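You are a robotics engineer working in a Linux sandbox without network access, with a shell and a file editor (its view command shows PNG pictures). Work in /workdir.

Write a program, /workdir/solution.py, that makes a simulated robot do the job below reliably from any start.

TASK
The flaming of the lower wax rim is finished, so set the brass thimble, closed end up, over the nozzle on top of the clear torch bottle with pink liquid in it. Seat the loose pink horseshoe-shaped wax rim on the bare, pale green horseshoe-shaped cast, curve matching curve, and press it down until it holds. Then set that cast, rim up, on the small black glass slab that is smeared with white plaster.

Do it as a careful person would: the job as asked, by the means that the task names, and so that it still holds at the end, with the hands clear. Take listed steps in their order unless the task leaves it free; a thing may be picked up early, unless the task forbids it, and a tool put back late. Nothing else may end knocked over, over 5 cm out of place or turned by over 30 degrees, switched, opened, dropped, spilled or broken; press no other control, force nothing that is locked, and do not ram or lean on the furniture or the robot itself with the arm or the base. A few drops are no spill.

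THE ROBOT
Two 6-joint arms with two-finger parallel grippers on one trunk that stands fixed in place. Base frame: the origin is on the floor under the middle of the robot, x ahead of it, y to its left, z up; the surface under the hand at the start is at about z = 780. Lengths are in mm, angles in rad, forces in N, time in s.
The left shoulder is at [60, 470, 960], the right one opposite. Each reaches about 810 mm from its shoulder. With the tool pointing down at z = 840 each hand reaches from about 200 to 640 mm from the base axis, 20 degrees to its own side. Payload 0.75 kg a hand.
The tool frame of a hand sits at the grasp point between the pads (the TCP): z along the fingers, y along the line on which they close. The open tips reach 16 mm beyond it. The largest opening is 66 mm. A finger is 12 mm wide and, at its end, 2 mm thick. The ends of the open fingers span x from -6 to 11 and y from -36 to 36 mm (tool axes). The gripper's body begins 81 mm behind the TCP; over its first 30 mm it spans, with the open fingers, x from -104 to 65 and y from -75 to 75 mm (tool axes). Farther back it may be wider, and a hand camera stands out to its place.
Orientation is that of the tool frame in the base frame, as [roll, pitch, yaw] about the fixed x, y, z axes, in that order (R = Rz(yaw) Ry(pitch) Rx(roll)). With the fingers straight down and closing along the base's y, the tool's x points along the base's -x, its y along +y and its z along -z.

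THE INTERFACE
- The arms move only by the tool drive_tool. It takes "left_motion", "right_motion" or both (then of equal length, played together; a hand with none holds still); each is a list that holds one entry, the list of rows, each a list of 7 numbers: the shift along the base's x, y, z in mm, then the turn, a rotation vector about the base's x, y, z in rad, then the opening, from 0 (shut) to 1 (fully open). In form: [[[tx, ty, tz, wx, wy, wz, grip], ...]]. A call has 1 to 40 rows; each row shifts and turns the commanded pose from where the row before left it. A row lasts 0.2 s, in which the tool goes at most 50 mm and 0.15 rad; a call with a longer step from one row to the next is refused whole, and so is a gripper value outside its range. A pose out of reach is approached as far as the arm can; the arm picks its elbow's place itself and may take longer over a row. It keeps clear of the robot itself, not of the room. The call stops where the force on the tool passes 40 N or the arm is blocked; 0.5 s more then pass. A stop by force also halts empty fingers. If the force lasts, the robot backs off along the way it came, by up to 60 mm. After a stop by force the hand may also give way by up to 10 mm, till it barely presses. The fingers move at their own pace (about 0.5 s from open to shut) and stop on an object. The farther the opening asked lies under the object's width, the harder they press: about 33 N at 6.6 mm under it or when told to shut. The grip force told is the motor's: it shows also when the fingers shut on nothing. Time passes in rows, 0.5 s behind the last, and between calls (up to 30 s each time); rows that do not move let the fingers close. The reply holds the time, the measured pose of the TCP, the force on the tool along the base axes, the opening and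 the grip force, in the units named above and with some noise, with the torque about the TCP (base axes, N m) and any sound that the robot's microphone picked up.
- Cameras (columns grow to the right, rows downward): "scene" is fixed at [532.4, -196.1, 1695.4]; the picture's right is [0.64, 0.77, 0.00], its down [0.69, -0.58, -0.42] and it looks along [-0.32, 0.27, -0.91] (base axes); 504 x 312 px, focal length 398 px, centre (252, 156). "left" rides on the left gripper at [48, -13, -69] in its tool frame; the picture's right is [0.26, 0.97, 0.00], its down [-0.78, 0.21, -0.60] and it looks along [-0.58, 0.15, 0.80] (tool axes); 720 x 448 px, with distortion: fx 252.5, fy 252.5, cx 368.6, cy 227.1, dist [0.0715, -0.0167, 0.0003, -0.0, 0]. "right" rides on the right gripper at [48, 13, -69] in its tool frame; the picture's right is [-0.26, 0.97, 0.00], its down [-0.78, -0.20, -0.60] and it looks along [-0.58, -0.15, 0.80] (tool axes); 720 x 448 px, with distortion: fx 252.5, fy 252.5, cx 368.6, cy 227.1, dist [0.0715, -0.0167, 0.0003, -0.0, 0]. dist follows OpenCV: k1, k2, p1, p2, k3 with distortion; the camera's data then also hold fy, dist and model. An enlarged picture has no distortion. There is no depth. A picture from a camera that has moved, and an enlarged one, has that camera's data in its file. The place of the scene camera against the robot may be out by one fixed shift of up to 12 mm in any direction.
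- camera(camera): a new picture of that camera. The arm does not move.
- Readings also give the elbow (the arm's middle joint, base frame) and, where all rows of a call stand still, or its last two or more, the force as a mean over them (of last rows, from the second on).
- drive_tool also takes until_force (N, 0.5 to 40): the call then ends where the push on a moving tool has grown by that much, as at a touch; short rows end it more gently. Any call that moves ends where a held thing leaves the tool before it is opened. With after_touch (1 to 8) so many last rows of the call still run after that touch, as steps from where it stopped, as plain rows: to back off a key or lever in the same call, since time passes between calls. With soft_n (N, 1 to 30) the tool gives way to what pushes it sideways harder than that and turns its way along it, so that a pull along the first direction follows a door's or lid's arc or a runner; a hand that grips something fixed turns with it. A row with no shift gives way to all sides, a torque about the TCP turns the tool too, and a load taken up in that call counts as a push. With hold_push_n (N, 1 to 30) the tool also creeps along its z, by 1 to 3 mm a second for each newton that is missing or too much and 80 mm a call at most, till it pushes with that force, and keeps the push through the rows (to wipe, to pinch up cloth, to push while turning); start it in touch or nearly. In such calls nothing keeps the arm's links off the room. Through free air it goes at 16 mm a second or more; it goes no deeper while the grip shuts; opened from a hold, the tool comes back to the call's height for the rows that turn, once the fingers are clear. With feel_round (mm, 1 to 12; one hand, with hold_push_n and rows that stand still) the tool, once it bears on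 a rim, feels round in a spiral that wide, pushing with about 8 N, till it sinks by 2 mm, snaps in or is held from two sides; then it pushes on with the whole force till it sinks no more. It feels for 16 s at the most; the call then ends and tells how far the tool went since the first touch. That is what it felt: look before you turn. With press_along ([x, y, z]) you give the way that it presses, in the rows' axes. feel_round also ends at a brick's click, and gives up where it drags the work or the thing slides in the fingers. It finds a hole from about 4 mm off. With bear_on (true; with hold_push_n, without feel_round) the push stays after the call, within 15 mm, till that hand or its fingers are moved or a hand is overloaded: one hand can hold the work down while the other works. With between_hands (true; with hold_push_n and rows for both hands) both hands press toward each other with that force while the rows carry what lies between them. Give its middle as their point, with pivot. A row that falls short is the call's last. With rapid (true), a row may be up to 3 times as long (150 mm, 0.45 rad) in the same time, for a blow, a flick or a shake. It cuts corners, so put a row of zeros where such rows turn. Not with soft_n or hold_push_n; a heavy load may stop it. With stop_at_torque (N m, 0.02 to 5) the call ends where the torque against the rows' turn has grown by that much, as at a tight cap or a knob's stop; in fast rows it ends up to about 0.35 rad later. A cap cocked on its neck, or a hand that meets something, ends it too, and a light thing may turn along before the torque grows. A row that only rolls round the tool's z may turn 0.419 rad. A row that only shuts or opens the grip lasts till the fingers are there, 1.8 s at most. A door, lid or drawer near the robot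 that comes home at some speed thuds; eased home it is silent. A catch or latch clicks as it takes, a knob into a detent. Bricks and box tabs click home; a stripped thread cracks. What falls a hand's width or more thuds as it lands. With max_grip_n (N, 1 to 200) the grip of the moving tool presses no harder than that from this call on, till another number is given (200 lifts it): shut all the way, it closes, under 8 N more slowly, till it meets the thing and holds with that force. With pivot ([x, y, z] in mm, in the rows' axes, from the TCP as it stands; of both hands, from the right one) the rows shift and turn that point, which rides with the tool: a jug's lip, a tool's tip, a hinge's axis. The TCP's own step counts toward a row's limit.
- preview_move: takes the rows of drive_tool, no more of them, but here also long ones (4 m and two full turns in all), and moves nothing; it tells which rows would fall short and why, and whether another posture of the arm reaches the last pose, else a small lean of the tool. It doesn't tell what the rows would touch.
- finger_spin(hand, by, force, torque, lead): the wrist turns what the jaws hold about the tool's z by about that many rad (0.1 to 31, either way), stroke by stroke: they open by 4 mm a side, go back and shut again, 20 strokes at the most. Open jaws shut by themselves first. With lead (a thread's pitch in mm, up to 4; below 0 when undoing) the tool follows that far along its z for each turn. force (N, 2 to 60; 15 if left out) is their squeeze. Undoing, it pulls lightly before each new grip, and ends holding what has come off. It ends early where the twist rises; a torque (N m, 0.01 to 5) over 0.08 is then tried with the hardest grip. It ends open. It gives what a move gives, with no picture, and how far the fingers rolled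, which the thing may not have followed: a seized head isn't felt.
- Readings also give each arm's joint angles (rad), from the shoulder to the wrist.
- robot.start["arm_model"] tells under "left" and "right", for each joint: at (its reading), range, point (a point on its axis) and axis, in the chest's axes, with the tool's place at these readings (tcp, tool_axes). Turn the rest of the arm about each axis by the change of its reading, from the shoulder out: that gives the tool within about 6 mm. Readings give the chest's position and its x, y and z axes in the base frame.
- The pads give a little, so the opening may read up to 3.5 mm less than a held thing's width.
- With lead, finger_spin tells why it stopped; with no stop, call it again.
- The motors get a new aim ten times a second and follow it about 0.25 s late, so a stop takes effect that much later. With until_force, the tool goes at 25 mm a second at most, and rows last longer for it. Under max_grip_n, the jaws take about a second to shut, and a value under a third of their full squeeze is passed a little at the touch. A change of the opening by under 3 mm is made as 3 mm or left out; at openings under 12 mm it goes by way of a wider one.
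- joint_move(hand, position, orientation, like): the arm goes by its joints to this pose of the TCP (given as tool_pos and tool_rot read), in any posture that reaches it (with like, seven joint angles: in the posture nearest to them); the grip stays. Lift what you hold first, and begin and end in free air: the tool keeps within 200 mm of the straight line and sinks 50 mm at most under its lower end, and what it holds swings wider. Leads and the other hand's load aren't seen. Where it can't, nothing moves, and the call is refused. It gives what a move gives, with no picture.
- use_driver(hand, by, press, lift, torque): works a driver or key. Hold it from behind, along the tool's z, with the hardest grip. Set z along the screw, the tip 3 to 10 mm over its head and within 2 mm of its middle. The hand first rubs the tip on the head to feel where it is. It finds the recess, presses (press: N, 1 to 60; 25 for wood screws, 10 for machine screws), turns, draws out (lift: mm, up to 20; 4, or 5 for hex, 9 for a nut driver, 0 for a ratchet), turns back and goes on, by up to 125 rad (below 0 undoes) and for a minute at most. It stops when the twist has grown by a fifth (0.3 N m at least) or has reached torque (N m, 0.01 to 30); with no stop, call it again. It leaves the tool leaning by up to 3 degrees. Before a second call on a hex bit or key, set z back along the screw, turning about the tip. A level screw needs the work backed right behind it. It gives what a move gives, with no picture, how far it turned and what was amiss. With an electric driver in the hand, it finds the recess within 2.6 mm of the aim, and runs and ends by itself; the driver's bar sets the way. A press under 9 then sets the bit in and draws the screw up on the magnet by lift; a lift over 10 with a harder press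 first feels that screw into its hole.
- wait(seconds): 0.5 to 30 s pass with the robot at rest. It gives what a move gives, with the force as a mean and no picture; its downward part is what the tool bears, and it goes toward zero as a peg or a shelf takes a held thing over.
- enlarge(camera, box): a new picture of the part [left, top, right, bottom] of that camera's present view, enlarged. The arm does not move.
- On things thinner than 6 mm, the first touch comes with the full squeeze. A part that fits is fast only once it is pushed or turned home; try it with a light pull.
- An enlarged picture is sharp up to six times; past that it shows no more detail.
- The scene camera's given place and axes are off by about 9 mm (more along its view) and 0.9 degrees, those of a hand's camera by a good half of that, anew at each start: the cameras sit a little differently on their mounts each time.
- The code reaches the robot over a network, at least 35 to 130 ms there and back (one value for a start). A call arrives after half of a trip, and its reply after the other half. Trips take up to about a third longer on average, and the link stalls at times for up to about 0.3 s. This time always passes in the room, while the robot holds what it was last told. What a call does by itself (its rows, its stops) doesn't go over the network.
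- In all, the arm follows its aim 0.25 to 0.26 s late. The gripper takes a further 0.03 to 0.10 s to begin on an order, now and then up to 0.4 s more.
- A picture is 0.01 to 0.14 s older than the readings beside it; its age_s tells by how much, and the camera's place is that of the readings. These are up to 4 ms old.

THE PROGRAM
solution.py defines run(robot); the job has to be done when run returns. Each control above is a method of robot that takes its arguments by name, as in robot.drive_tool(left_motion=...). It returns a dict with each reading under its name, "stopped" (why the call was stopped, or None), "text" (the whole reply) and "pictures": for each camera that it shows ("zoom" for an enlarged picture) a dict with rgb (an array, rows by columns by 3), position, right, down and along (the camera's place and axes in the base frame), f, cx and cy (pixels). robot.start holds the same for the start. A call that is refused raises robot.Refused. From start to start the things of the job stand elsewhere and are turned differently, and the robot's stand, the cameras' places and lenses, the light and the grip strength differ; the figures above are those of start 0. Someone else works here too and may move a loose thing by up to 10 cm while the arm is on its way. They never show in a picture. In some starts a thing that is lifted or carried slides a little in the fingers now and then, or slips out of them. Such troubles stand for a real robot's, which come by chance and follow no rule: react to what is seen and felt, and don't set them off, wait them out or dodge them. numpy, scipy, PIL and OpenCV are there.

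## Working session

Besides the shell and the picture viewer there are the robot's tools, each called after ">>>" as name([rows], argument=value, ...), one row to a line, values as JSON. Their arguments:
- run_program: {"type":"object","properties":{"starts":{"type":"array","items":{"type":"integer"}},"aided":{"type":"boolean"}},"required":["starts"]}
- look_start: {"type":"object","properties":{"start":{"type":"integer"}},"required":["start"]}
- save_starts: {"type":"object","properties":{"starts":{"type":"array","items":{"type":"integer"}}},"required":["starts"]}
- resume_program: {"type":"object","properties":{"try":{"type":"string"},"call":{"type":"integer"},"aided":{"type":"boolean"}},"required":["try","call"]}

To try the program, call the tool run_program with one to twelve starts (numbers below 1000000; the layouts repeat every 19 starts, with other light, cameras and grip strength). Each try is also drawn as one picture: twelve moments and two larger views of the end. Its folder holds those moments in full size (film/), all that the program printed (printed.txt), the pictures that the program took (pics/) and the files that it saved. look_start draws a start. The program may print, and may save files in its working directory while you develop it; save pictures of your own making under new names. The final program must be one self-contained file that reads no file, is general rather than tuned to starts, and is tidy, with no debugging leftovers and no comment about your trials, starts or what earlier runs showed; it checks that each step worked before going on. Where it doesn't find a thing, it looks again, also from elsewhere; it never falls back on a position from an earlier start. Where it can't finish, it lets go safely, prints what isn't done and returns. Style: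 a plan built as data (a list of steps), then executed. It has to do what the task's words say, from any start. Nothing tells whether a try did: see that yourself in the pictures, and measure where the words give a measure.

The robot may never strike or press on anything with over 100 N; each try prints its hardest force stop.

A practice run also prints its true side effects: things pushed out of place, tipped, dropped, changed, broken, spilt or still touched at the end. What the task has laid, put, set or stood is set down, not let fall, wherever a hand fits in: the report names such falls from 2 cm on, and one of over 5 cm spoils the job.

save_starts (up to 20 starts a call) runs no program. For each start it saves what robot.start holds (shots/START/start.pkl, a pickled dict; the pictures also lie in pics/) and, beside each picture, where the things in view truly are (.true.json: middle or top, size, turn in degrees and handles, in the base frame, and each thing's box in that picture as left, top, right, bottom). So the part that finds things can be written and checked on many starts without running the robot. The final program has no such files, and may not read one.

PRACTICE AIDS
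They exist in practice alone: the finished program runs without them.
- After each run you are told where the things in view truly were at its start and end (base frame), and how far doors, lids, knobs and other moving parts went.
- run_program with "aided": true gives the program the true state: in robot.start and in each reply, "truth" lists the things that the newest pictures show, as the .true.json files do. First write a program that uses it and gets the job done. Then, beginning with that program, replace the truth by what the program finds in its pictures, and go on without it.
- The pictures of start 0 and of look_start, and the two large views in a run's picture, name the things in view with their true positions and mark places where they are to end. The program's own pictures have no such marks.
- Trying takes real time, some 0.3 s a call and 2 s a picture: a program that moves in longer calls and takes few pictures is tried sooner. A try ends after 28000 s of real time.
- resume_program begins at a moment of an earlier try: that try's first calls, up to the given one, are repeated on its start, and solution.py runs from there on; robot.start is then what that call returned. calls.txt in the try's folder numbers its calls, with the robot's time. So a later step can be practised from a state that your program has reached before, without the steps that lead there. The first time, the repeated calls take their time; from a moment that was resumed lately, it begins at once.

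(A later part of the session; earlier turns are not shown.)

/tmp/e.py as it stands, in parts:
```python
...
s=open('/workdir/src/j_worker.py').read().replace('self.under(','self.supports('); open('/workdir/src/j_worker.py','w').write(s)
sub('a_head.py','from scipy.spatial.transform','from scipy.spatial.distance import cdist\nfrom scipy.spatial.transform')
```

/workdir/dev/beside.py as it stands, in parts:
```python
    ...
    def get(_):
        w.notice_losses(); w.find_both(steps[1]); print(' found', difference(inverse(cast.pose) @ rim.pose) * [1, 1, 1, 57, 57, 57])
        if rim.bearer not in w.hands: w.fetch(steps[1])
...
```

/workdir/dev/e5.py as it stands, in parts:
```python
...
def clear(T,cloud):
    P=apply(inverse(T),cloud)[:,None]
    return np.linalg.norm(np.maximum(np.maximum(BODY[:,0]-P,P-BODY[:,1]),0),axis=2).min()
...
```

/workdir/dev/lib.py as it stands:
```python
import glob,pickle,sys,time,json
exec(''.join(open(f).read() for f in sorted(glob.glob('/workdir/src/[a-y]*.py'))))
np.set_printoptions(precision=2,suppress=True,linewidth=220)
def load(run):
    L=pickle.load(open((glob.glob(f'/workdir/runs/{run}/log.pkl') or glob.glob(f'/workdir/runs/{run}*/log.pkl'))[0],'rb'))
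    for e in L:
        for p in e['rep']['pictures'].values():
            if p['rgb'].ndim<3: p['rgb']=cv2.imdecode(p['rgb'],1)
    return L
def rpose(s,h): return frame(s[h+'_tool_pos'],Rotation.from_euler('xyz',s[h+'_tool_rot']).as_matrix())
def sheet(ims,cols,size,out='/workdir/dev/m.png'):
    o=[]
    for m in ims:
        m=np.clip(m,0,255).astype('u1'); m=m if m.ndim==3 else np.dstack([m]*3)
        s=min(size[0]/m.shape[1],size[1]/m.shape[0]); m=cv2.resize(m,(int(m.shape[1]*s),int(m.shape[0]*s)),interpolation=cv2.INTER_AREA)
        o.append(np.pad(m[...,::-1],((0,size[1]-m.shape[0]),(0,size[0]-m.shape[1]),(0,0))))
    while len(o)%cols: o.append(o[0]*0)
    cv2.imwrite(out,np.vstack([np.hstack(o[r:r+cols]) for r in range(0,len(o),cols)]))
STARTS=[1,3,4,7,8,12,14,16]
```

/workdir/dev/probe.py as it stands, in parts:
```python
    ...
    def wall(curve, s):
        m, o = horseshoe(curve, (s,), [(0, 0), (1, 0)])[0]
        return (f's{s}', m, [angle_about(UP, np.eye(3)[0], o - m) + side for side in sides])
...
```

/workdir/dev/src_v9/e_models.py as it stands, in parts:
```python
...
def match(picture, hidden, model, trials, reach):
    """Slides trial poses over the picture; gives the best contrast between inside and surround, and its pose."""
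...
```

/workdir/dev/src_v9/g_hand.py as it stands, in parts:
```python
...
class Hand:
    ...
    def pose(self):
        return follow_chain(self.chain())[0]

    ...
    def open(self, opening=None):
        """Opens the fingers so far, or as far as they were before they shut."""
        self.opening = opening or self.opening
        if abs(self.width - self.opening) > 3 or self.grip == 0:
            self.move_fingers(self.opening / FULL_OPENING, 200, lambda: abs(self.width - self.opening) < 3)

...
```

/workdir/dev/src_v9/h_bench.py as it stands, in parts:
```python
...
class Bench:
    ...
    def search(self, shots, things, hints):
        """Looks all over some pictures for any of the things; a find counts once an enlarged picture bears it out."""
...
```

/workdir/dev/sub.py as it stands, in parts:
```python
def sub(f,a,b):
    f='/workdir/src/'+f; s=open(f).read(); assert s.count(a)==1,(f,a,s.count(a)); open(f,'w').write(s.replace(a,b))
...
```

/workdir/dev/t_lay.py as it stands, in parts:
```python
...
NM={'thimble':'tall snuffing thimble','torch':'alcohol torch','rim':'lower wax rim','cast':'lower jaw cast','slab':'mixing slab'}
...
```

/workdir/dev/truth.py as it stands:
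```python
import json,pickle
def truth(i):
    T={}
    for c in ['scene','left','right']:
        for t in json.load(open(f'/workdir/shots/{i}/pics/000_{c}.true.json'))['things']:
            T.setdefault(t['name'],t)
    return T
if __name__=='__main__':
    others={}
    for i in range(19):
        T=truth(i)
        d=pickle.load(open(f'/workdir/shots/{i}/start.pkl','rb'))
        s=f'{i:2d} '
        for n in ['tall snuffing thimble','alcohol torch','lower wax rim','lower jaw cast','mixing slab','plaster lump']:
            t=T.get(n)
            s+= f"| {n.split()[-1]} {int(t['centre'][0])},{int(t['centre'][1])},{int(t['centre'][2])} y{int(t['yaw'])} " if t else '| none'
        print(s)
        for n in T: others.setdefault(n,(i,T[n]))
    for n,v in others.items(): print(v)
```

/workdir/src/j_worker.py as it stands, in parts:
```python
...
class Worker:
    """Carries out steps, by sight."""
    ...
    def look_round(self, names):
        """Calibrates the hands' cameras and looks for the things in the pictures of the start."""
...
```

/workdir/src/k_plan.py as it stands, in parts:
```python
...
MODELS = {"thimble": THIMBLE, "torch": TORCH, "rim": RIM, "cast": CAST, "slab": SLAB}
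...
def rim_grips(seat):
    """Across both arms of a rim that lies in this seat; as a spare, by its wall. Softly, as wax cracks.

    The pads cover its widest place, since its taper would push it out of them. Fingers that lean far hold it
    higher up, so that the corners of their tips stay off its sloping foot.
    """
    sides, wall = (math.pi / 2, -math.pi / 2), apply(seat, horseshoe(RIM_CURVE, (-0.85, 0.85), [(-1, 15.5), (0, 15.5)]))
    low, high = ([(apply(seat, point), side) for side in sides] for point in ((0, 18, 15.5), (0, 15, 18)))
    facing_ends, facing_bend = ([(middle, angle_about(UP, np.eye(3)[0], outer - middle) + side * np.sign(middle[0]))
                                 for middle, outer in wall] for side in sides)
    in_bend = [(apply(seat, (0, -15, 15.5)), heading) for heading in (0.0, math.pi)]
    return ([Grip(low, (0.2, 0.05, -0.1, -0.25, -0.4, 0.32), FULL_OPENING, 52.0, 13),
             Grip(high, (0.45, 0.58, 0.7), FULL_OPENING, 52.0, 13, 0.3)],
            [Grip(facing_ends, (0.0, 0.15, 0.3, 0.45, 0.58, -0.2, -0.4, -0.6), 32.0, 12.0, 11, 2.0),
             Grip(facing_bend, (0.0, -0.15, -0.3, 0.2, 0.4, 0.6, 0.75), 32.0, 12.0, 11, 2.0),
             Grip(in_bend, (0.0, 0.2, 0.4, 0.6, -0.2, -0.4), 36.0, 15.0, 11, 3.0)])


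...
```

View /tmp/a.png

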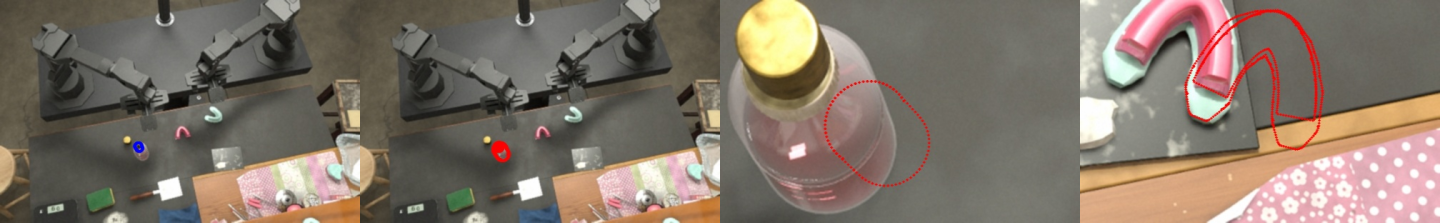

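```bash
cd /workdir/dev; ls ../shots | tr '\n' ' '; cat t_look.py; cat t_det.py | head -30
```

```text
0 1 10 11 12 13 14 15 16 17 18 2 3 4 5 6 7 8 9 from lib import *
import lib
logs=[]; lib.LOG=lambda *a: logs.append(a) if a[0]=='fingers' else None
class Fake:
    def __init__(s,start): s.start=start
seen=set(); T=[]
for f in sorted(glob.glob('/workdir/runs/03[45]*/log.pkl')+glob.glob('/workdir/runs/028*/log.pkl')):
    r=pickle.load(open(f,'rb'))[0]['rep']
    for p in r['pictures'].values(): p['rgb']=cv2.imdecode(p['rgb'],1)
    t=time.time(); w=Worker(Fake(r),MODELS); w.look_round([]); T.append(time.time()-t)
a=np.array([l[2:] for l in logs]); print(len(a),np.percentile(a,[0,5,50,95,100],axis=0),np.mean(T))
from lib import *
from truth import truth
NAMES={'thimble':('tall snuffing thimble',THIMBLE),'torch':('alcohol torch',TORCH),'rim':('lower wax rim',RIM),'cast':('lower jaw cast',CAST),'slab':('mixing slab',SLAB)}
def greyof(d,hidden=None):
    p=Picture(d); pts=Chart(inverse(told_place(d))@frame((380,0,TABLE)),400,8).points()[:,35:66].reshape(-1,3)
    px=p.project(pts); px=px[p.shows(px,p.blank() if hidden is None else hidden)]
    return np.exp([np.median(sample(c,px[None])) for c in p.colours])
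def fmask(p,toolincam,w=66,grow=9):
    m=p.blank(); fingers(w).cover(p,toolincam,m); return cv2.dilate(m,np.ones((grow,grow),'u1'))
def draw(im,p,hidden,model,pose,col):
    cov=hidden.copy()
    for part in model.parts:
        X,n,l=part.solid.outline(p,pose,cov)
        if len(X):
            for a in p.project(apply(pose,X)): cv2.circle(im,tuple((a*8).astype(int)),8,col,-1,cv2.LINE_AA,3)
if __name__=='__main__':
  ims=[]
  for i in map(int,sys.argv[1:]):
    s=pickle.load(open(f'/workdir/shots/{i}/start.pkl','rb')); T=truth(i)
    for cam in ('scene','left','right'):
        d=s['pictures'][cam]; C=told_place(d); p=Picture(d)
        hid=p.blank() if cam=='scene' else fmask(p,inverse(C)@rpose(s,cam),grow=25)
        g=greyof(d,hid); p=Picture(d,g); im=d['rgb'].copy(); line=f'{i} {cam:5s} {g.round()}'
        for name,(tn,model) in NAMES.items():
            t0=time.time(); res=[]
            def allowed(P):
                W=apply(C,P); return (W[...,0]>190)&(W[...,0]<640)
            lv=min(model.level,40)
            for P in patches(p,hid,model,inverse(C)@frame((400,0,TABLE+lv)),allowed,4):
                W=apply(C,P); yaws=np.radians(np.arange(0,360,model.turn_step or 360))
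```

>>> save_starts(starts=[179])

```text
shots/179: start.pkl, pics/000_scene.true.json, pics/000_right.true.json, pics/000_left.true.json
```

```bash
cd /workdir/dev; cat > t_order.py <<'E'
from lib import *
import lib,re
from t_lay import NM
logs=[]; lib.LOG=lambda *a: logs.append(a) if a[0] in('accept','reject') else None
# enlarge is faked by resampling the start picture
class Fake:
    def __init__(s,start): s.start=start
    def camera(s,camera): return s.start
    def enlarge(s,camera,box): return {'pictures':{'zoom':s.start['pictures'][camera]}}
def truth(i):
    T={}
    for f in glob.glob(f'/workdir/shots/{i%19}/pics/*.true.json'):
        d=json.load(open(f)); T.update({t['name']:t for t in (d if isinstance(d,list) else d['things'])})
    return T
order=sys.argv[1].split(','); files={}
for f in sorted(glob.glob('/workdir/runs/0[234]*/log.pkl')):
    m=re.search(r'start(\d+)/',f)
    if m: files[int(m.group(1))]=f
bad=0; rej=0
for i,f in sorted(files.items()):
    r=pickle.load(open(f,'rb'))[0]['rep']
    if r['clock']>0: continue
    for p in r['pictures'].values(): p['rgb']=cv2.imdecode(p['rgb'],1)
    logs.clear(); w=Worker(Fake(r),MODELS); w.look_round(order); T=truth(i)
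    e={n:(round(np.linalg.norm(w.things[n].pose[:2,3]-(T[NM[n]].get('centre') or T[NM[n]]['middle'])[:2])) if w.things[n].place else None) for n in order if NM[n] in T}
    rj=[(l[1].name,l[2].camera.name,round(l[3].merit,2)) for l in logs if l[0]=='reject' and l[3].merit>.6]
    rej+=len(rj)
    if any(v is None or v>25 for v in e.values()) or len(rj)>1: print(i,e,rj,flush=True); bad+=1
print(order,len(files),'bad',bad,'rej',rej)
E
export OMP_NUM_THREADS=1; (python3 t_order.py thimble,torch,rim,cast,slab > /tmp/o1.txt 2>&1 &  python3 t_order.py slab,cast,rim,torch,thimble > /tmp/o2.txt 2>&1; wait); cat /tmp/o1.txt /tmp/o2.txt | sed 's/np.float64//g'
```

```text
Still running in the background as job /tmp/bash_jobs.1000/e5e161db578e (pid 5660).
```

```bash
cat /tmp/o1.txt; echo; cat /tmp/o2.txt | sed 's/np.float64//g'; ps aux | grep t_order | head
```

```text
[[102, 78], [-78, -102], [0, -180]]
0 {'thimble': 8, 'torch': 7, 'rim': None, 'cast': 0, 'slab': 5} [('rim', 'right', np.float64(0.64))]
4 {'thimble': 0, 'torch': 1, 'rim': None, 'cast': 2, 'slab': 1} [('rim', 'scene', np.float64(0.64))]
7 {'thimble': 9, 'torch': 7, 'rim': None, 'cast': 2, 'slab': 5} [('rim', 'scene', np.float64(0.62))]
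16 {'thimble': 8, 'torch': 7, 'rim': None, 'cast': 7, 'slab': 9} [('rim', 'left', np.float64(0.68))]
19 {'thimble': 6, 'torch': None, 'rim': 5, 'cast': 3, 'slab': 7} []
21 {'thimble': 7, 'torch': 6, 'rim': 7, 'cast': 5, 'slab': 7} [('cast', 'right', np.float64(0.74)), ('cast', 'scene', np.float64(0.82)), ('slab', 'left', np.float64(0.98))]
27 {'thimble': 3, 'torch': 3, 'rim': None, 'cast': 4, 'slab': 3} []
29 {'thimble': 10, 'torch': 10, 'rim': None, 'cast': 5, 'slab': 6} []
114 {'thimble': 7, 'torch': 6, 'rim': None, 'cast': 2, 'slab': 4} [('rim', 'scene', np.float64(0.67))]
115 {'thimble': 6, 'torch': None, 'rim': 4, 'cast': 1, 'slab': None} []
121 {'thimble': 3, 'torch': None, 'rim': None, 'cast': 3, 'slab': 3} [('rim', 'scene', np.float64(0.66))]
125 {'thimble': 5, 'torch': 3, 'rim': None, 'cast': 3, 'slab': 3} [('rim', 'scene', np.float64(0.63))]
127 {'thimble': 2, 'torch': 2, 'rim': None, 'cast': 2, 'slab': 3} []
128 {'thimble': 351, 'torch': 7, 'rim': 8, 'cast': 11, 'slab': 14} [('rim', 'left', np.float64(0.73)), ('slab', 'right', np.float64(0.89)), ('slab', 'scene', np.float64(0.83))]
131 {'thimble': 12, 'torch': 15, 'rim': 4, 'cast': 9, 'slab': 19} [('torch', 'scene', np.float64(0.89)), ('slab', 'scene', np.float64(0.93))]
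133 {'thimble': 3, 'torch': None, 'rim': 2, 'cast': 1, 'slab': 2} []
136 {'thimble': 4, 'torch': 5, 'rim': None, 'cast': 4, 'slab': 6} []
141 {'thimble': 6, 'torch': 5, 'rim': None, 'cast': 2, 'slab': 2} [('rim', 'right', np.float64(0.68)), ('rim', 'right', np.float64(0.67)), ('rim', 'scene', np.float64(0.64))]
142 {'thimble': 5, 'torch': 5, 'rim': None, 'cast': 5, 'slab': 5} [('rim', 'scene', np.float64(0.6))]
144 {'thimble': 4, 'torch': 4, 'rim': 3, 'cast': 3, 'slab': None} []
152 {'thimble': 8, 'torch': 7, 'rim': None, 'cast': 3, 'slab': 5} []
155 {'thimble': 6, 'torch': 7, 'rim': None, 'cast': 7, 'slab': 9} []
156 {'thimble': 2, 'torch': 2, 'rim': None, 'cast': 3, 'slab': 2} [('rim', 'scene', np.float64(0.66))]
160 {'thimble': 5, 'torch': 5, 'rim': 347, 'cast': 5, 'slab': 2} []
163 {'thimble': 5, 'torch': 5, 'rim': 4, 'cast': 3, 'slab': None} []
165 {'thimble': 1, 'torch': 2, 'rim': None, 'cast': 2, 'slab': 3} []
168 {'thimble': 5, 'torch': 4, 'rim': None, 'cast': 4, 'slab': 6} []

[[102, 78], [-78, -102], [0, -180]]
0 {'slab': 5, 'cast': 3, 'rim': None, 'torch': None, 'thimble': 5} [('rim', 'right', (0.63)), ('torch', 'right', (0.68))]
4 {'slab': 1, 'cast': 1, 'rim': None, 'torch': 1, 'thimble': 1} []
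7 {'slab': 6, 'cast': 4, 'rim': None, 'torch': 9, 'thimble': 10} []
16 {'slab': 9, 'cast': 8, 'rim': None, 'torch': 8, 'thimble': 8} []
19 {'slab': 7, 'cast': 3, 'rim': 5, 'torch': None, 'thimble': 5} []
22 {'slab': 15, 'cast': 14, 'rim': 14, 'torch': 13, 'thimble': 11} [('rim', 'right', (0.78)), ('torch', 'right', (0.82)), ('thimble', 'right', (0.89))]
25 {'slab': 9, 'cast': 7, 'rim': None, 'torch': 8, 'thimble': 4} [('rim', 'scene', (0.65))]
27 {'slab': 1, 'cast': 3, 'rim': None, 'torch': 2, 'thimble': 2} []
29 {'slab': 5, 'cast': 4, 'rim': None, 'torch': 9, 'thimble': 9} []
114 {'slab': 4, 'cast': 0, 'rim': None, 'torch': 6, 'thimble': 7} [('rim', 'scene', (0.61))]
115 {'slab': None, 'cast': 3, 'rim': 1, 'torch': None, 'thimble': 3} [('torch', 'right', (0.64))]
116 {'slab': 11, 'cast': 8, 'rim': 13, 'torch': 16, 'thimble': 13} [('torch', 'right', (0.85)), ('thimble', 'right', (1.0))]
121 {'slab': 2, 'cast': 3, 'rim': None, 'torch': None, 'thimble': 1} [('rim', 'scene', (0.65))]
125 {'slab': 2, 'cast': 3, 'rim': 156, 'torch': 3, 'thimble': 4} [('slab', 'right', (0.86))]
126 {'slab': 5, 'cast': 7, 'rim': 4, 'torch': 4, 'thimble': None} []
127 {'slab': 4, 'cast': 3, 'rim': None, 'torch': 3, 'thimble': 2} []
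133 {'slab': 3, 'cast': 2, 'rim': 3, 'torch': None, 'thimble': 3} [('rim', 'right', (0.61))]
136 {'slab': 7, 'cast': 5, 'rim': 109, 'torch': 6, 'thimble': 5} [('rim', 'right', (0.62))]
141 {'slab': 3, 'cast': 2, 'rim': None, 'torch': 5, 'thimble': 6} [('rim', 'left', (0.68)), ('rim', 'right', (0.68)), ('rim', 'right', (0.68))]
142 {'slab': 7, 'cast': 7, 'rim': 171, 'torch': 6, 'thimble': 6} []
144 {'slab': None, 'cast': 2, 'rim': 2, 'torch': 3, 'thimble': 3} []
145 {'slab': 1, 'cast': 1, 'rim': 94, 'torch': 2, 'thimble': 3} [('rim', 'scene', (0.61))]
152 {'slab': 5, 'cast': 2, 'rim': None, 'torch': 6, 'thimble': 8} []
155 {'slab': 9, 'cast': 7, 'rim': None, 'torch': 7, 'thimble': 6} [('rim', 'right', (0.67))]
156 {'slab': 1, 'cast': 3, 'rim': None, 'torch': 1, 'thimble': 1} [('rim', 'scene', (0.61))]
158 {'slab': 7, 'cast': 7, 'rim': None, 'torch': 5, 'thimble': 5} []
159 {'slab': 4, 'cast': 6, 'rim': 6, 'torch': 7, 'thimble': 8} [('rim', 'right', (0.95)), ('rim', 'scene', (0.63))]
160 {'slab': 3, 'cast': 5, 'rim': None, 'torch': 5, 'thimble': 6} [('slab', 'right', (0.64)), ('rim', 'right', (0.67)), ('rim', 'scene', (0.63))]
163 {'slab': None, 'cast': 3, 'rim': 3, 'torch': 4, 'thimble': 4} []
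165 {'slab': 3, 'cast': 2, 'rim': None, 'torch': 1, 'thimble': 1} [('rim', 'scene', (0.61))]
168 {'slab': 9, 'cast': 6, 'rim': None, 'torch': 7, 'thimble': 8} [('rim', 'scene', (0.63))]
171 {'slab': 6, 'cast': 7, 'rim': 6, 'torch': 8, 'thimble': 11} [('cast', 'right', (0.82)), ('rim', 'right', (0.75)), ('torch', 'right', (0.67))]
agent     6015  0.0  0.0   4320  2648 ?        S    08:00   0:00 grep t_order
```

```bash
kill -- -$(cat /tmp/bash_jobs.1000/e5e161db578e/pid); cd /workdir; python3 - <<'E'
import glob,re
n=0
for f in sorted(glob.glob('runs/0[34]*/dev.txt')):
    L=[l for l in open(f) if re.match(r'\[[0-6]\] (accept|reject)',l)]
    if not L: continue
    n+=1
    r=[(l.split()[3],l.split()[4],l.split('merit ')[1][:4]) for l in L if 'reject' in l and float(l.split('merit ')[1][:4])>.72]
    if r: print(f,r)
print(n)
E
```

```text
runs/035_start129/dev.txt [('torch', 'left', '0.93')]
runs/035_start183/dev.txt [('cast', 'left', '0.74')]
runs/036_start9/dev.txt [('torch', 'left', '0.95')]
runs/040_start161/dev.txt [('torch', 'left', '0.89')]
runs/041_start171/dev.txt [('torch', 'left', '0.97')]
runs/041_start179/dev.txt [('torch', 'scene', '0.83'), ('slab', 'scene', '0.75')]
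92
```

```bash
cd /workdir/dev; cat > /tmp/e.py <<'E'
import sys; sys.path.insert(0,'/workdir/dev')
from sub import *
sub('k_plan.py','''    """Across both arms of a rim that lies in this seat; as a spare, by its wall. Softly, as wax cracks.
''','''    """Across both arms of a rim that lies in this seat; as a spare, by one arm or the bend. Softly, as wax cracks.
''')
E
python3 /tmp/e.py; python3 final.py; grep -n -i -E "log\(|open\(|pickle|trial[^s]|start [0-9]|debug|truth" ../solution.py | head -20; cat ../src/d_vision.py
```

```text
unused local blue in pink
unused local blue in mint
unused local blue in blush
unused local green in white
unused local blue in black
unused local blue in charcoal
unused def run
1632 lines, longest 120
184:        self.colours = np.moveaxis(np.log((rgb + 8) / grey).astype(np.float32), 2, 0)
439:    """Slides trial poses over the picture; gives the best contrast between inside and surround, and its pose."""
441:    points = np.vstack([apply(trial, all_points(model)) for trial in trials])
456:    for trial in trials:
460:            part.solid.cover(near, trial, covered)
468:            best = (score, frame(plane[:3, :3] @ shift) @ trial)
795:    def open(self, opening=None):
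1369:        hand.open(grip.opening)
1421:        hand.open()
1485:                hand.open()


# ------------------------------------------------------------------ pictures and outlines

def told_place(data):
    """The pose of a picture's camera as the robot tells it."""
    axes = Rotation.from_matrix(np.column_stack([data["right"], data["down"], data["along"]]))
    return frame(data["position"], axes.as_matrix())


def sample(image, pixels, border=cv2.BORDER_REPLICATE):
    pixels = pixels.astype(np.float32)
    return cv2.remap(image, pixels[..., 0], pixels[..., 1], cv2.INTER_LINEAR, borderMode=border)


class Picture:
    """A picture, its colours held as logarithms of their ratio to the bench's grey."""

    def __init__(self, data, grey=np.ones(3)):
        rgb = cv2.GaussianBlur(data["rgb"].astype(np.float32), (0, 0), 0.8)
        self.colours = np.moveaxis(np.log((rgb + 8) / grey).astype(np.float32), 2, 0)
        self.size = np.array(rgb.shape[1::-1])
        self.focal = np.array([data["f"], data.get("fy", data["f"])])
        self.centre = np.array([data["cx"], data["cy"]]) - 0.5
        self.bulge = np.array(data.get("dist", (0, 0)))[:2]

    def project(self, points):
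        """Pixels of points given in the camera's frame."""
        slopes = points[..., :2] / np.maximum(points[..., 2:], 5.0)
        square = np.minimum((slopes ** 2).sum(-1, keepdims=True), 3.5)
        return slopes * (1 + self.bulge[0] * square + self.bulge[1] * square ** 2) * self.focal + self.centre

    def blank(self):
        return np.zeros(self.size[::-1], np.uint8)

    def shows(self, pixels, hidden):
        """Which of these pixels lie inside the picture and outside a mask."""
        return sample(1 - hidden, pixels[None], cv2.BORDER_CONSTANT)[0] > 0


class Chart:
    """A square grid on the xy plane of a pose, on which a camera's view can be laid out."""

    def __init__(self, plane, reach, step):
        self.plane, self.step, self.half = plane, step, int(reach / step)

    def blank(self):
        return np.zeros((2 * self.half + 1,) * 2, np.uint8)

    def points(self):
        line = np.arange(-self.half, self.half + 1) * self.step
        return apply(self.plane, np.stack(np.meshgrid(line, line, [0.0]), -1)[:, :, 0])

    def project(self, points):
        """Grid places of points given in the camera's frame."""
        into = inverse(self.plane)
        eye, rays = into[:3, 3], points @ into[:3, :3].T
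        return (eye[:2] - rays[:, :2] * eye[2] / np.minimum(rays[:, 2:], -0.25 * abs(eye[2]))) / self.step + self.half


class Solid:
    """A body of convex pieces: the stretches between neighbouring rings of some tubes."""

    def __init__(self, *tubes):
        self.tubes, self.points = tubes, np.vstack([tube.reshape(-1, 3) for tube in tubes])
        self.pieces, first = [], 0
        for count, around, _ in (tube.shape for tube in tubes):
            self.pieces += [first + np.arange(k * around, (k + 2) * around) for k in range(count - 1)]
            first += count * around

    def cover(self, picture, pose, mask):
        """Marks what it covers in a mask and gives each piece's hull; the pose is in the camera's frame."""
        pixels = np.clip(picture.project(apply(pose, self.points)), -9000, 9000).astype(np.float32)
        hulls = [piece[cv2.convexHull(pixels[piece], returnPoints=False)[:, 0]] for piece in self.pieces]
        for hull in hulls:
            cv2.fillConvexPoly(mask, np.round(pixels[hull] * 8).astype(np.int32), 1, shift=3)
        return hulls

    def outline(self, picture, pose, hidden):
        """Points on its visible outline, their outward normals in the picture and the length each stands for.

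        What it covers is added to the mask of hidden pixels.
        """
        edges = np.vstack([np.column_stack([hull, np.roll(hull, -1)]) for hull in self.cover(picture, pose, hidden)])
        ends = picture.project(apply(pose, self.points))[edges]
        way = ends[:, 1] - ends[:, 0]
        lengths = np.linalg.norm(way, axis=1) * max(pose[2, 3], 20.0) / picture.focal[0]
        counts = np.clip(np.ceil(lengths / 1.5), 1, 60).astype(int)
        edge = np.repeat(np.arange(len(edges)), counts)
        share = ((np.arange(len(edge)) - (counts.cumsum() - counts)[edge] + 0.5) / counts[edge])[:, None]
        points = self.points[edges[edge, 0]] * (1 - share) + self.points[edges[edge, 1]] * share
        normals = unit(way[edge, ::-1] * [1, -1] + 1e-9)
        pixels = picture.project(apply(pose, points))
        seen = picture.shows(pixels + 2.5 * normals, hidden) & ((pixels > 3) & (pixels < picture.size - 4)).all(1)
        return points[seen], normals[seen], (lengths / counts)[edge][seen]


def find_edges(tone, pixels, normals, reach):
    """How far along each normal the tone falls most steeply, and by how much it falls there."""
    steps = np.arange(-reach - 3, reach + 4)
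    profile = sample(tone, pixels[:, None] + normals[:, None] * steps[:, None])
    fall = profile[:, :-4] + profile[:, 1:-3] - profile[:, 3:-1] - profile[:, 4:]
    best = 1 + (fall * (1 - 0.4 * (steps[2:-2] / reach) ** 2))[:, 1:-1].argmax(1)
    before, peak, after = (fall[np.arange(len(fall)), best + k] for k in (-1, 0, 1))
    bend = np.minimum(before - 2 * peak + after, -1e-9)
    return steps[2:-2][best] + np.clip(0.5 * (before - after) / bend, -1, 1), peak / 2
```

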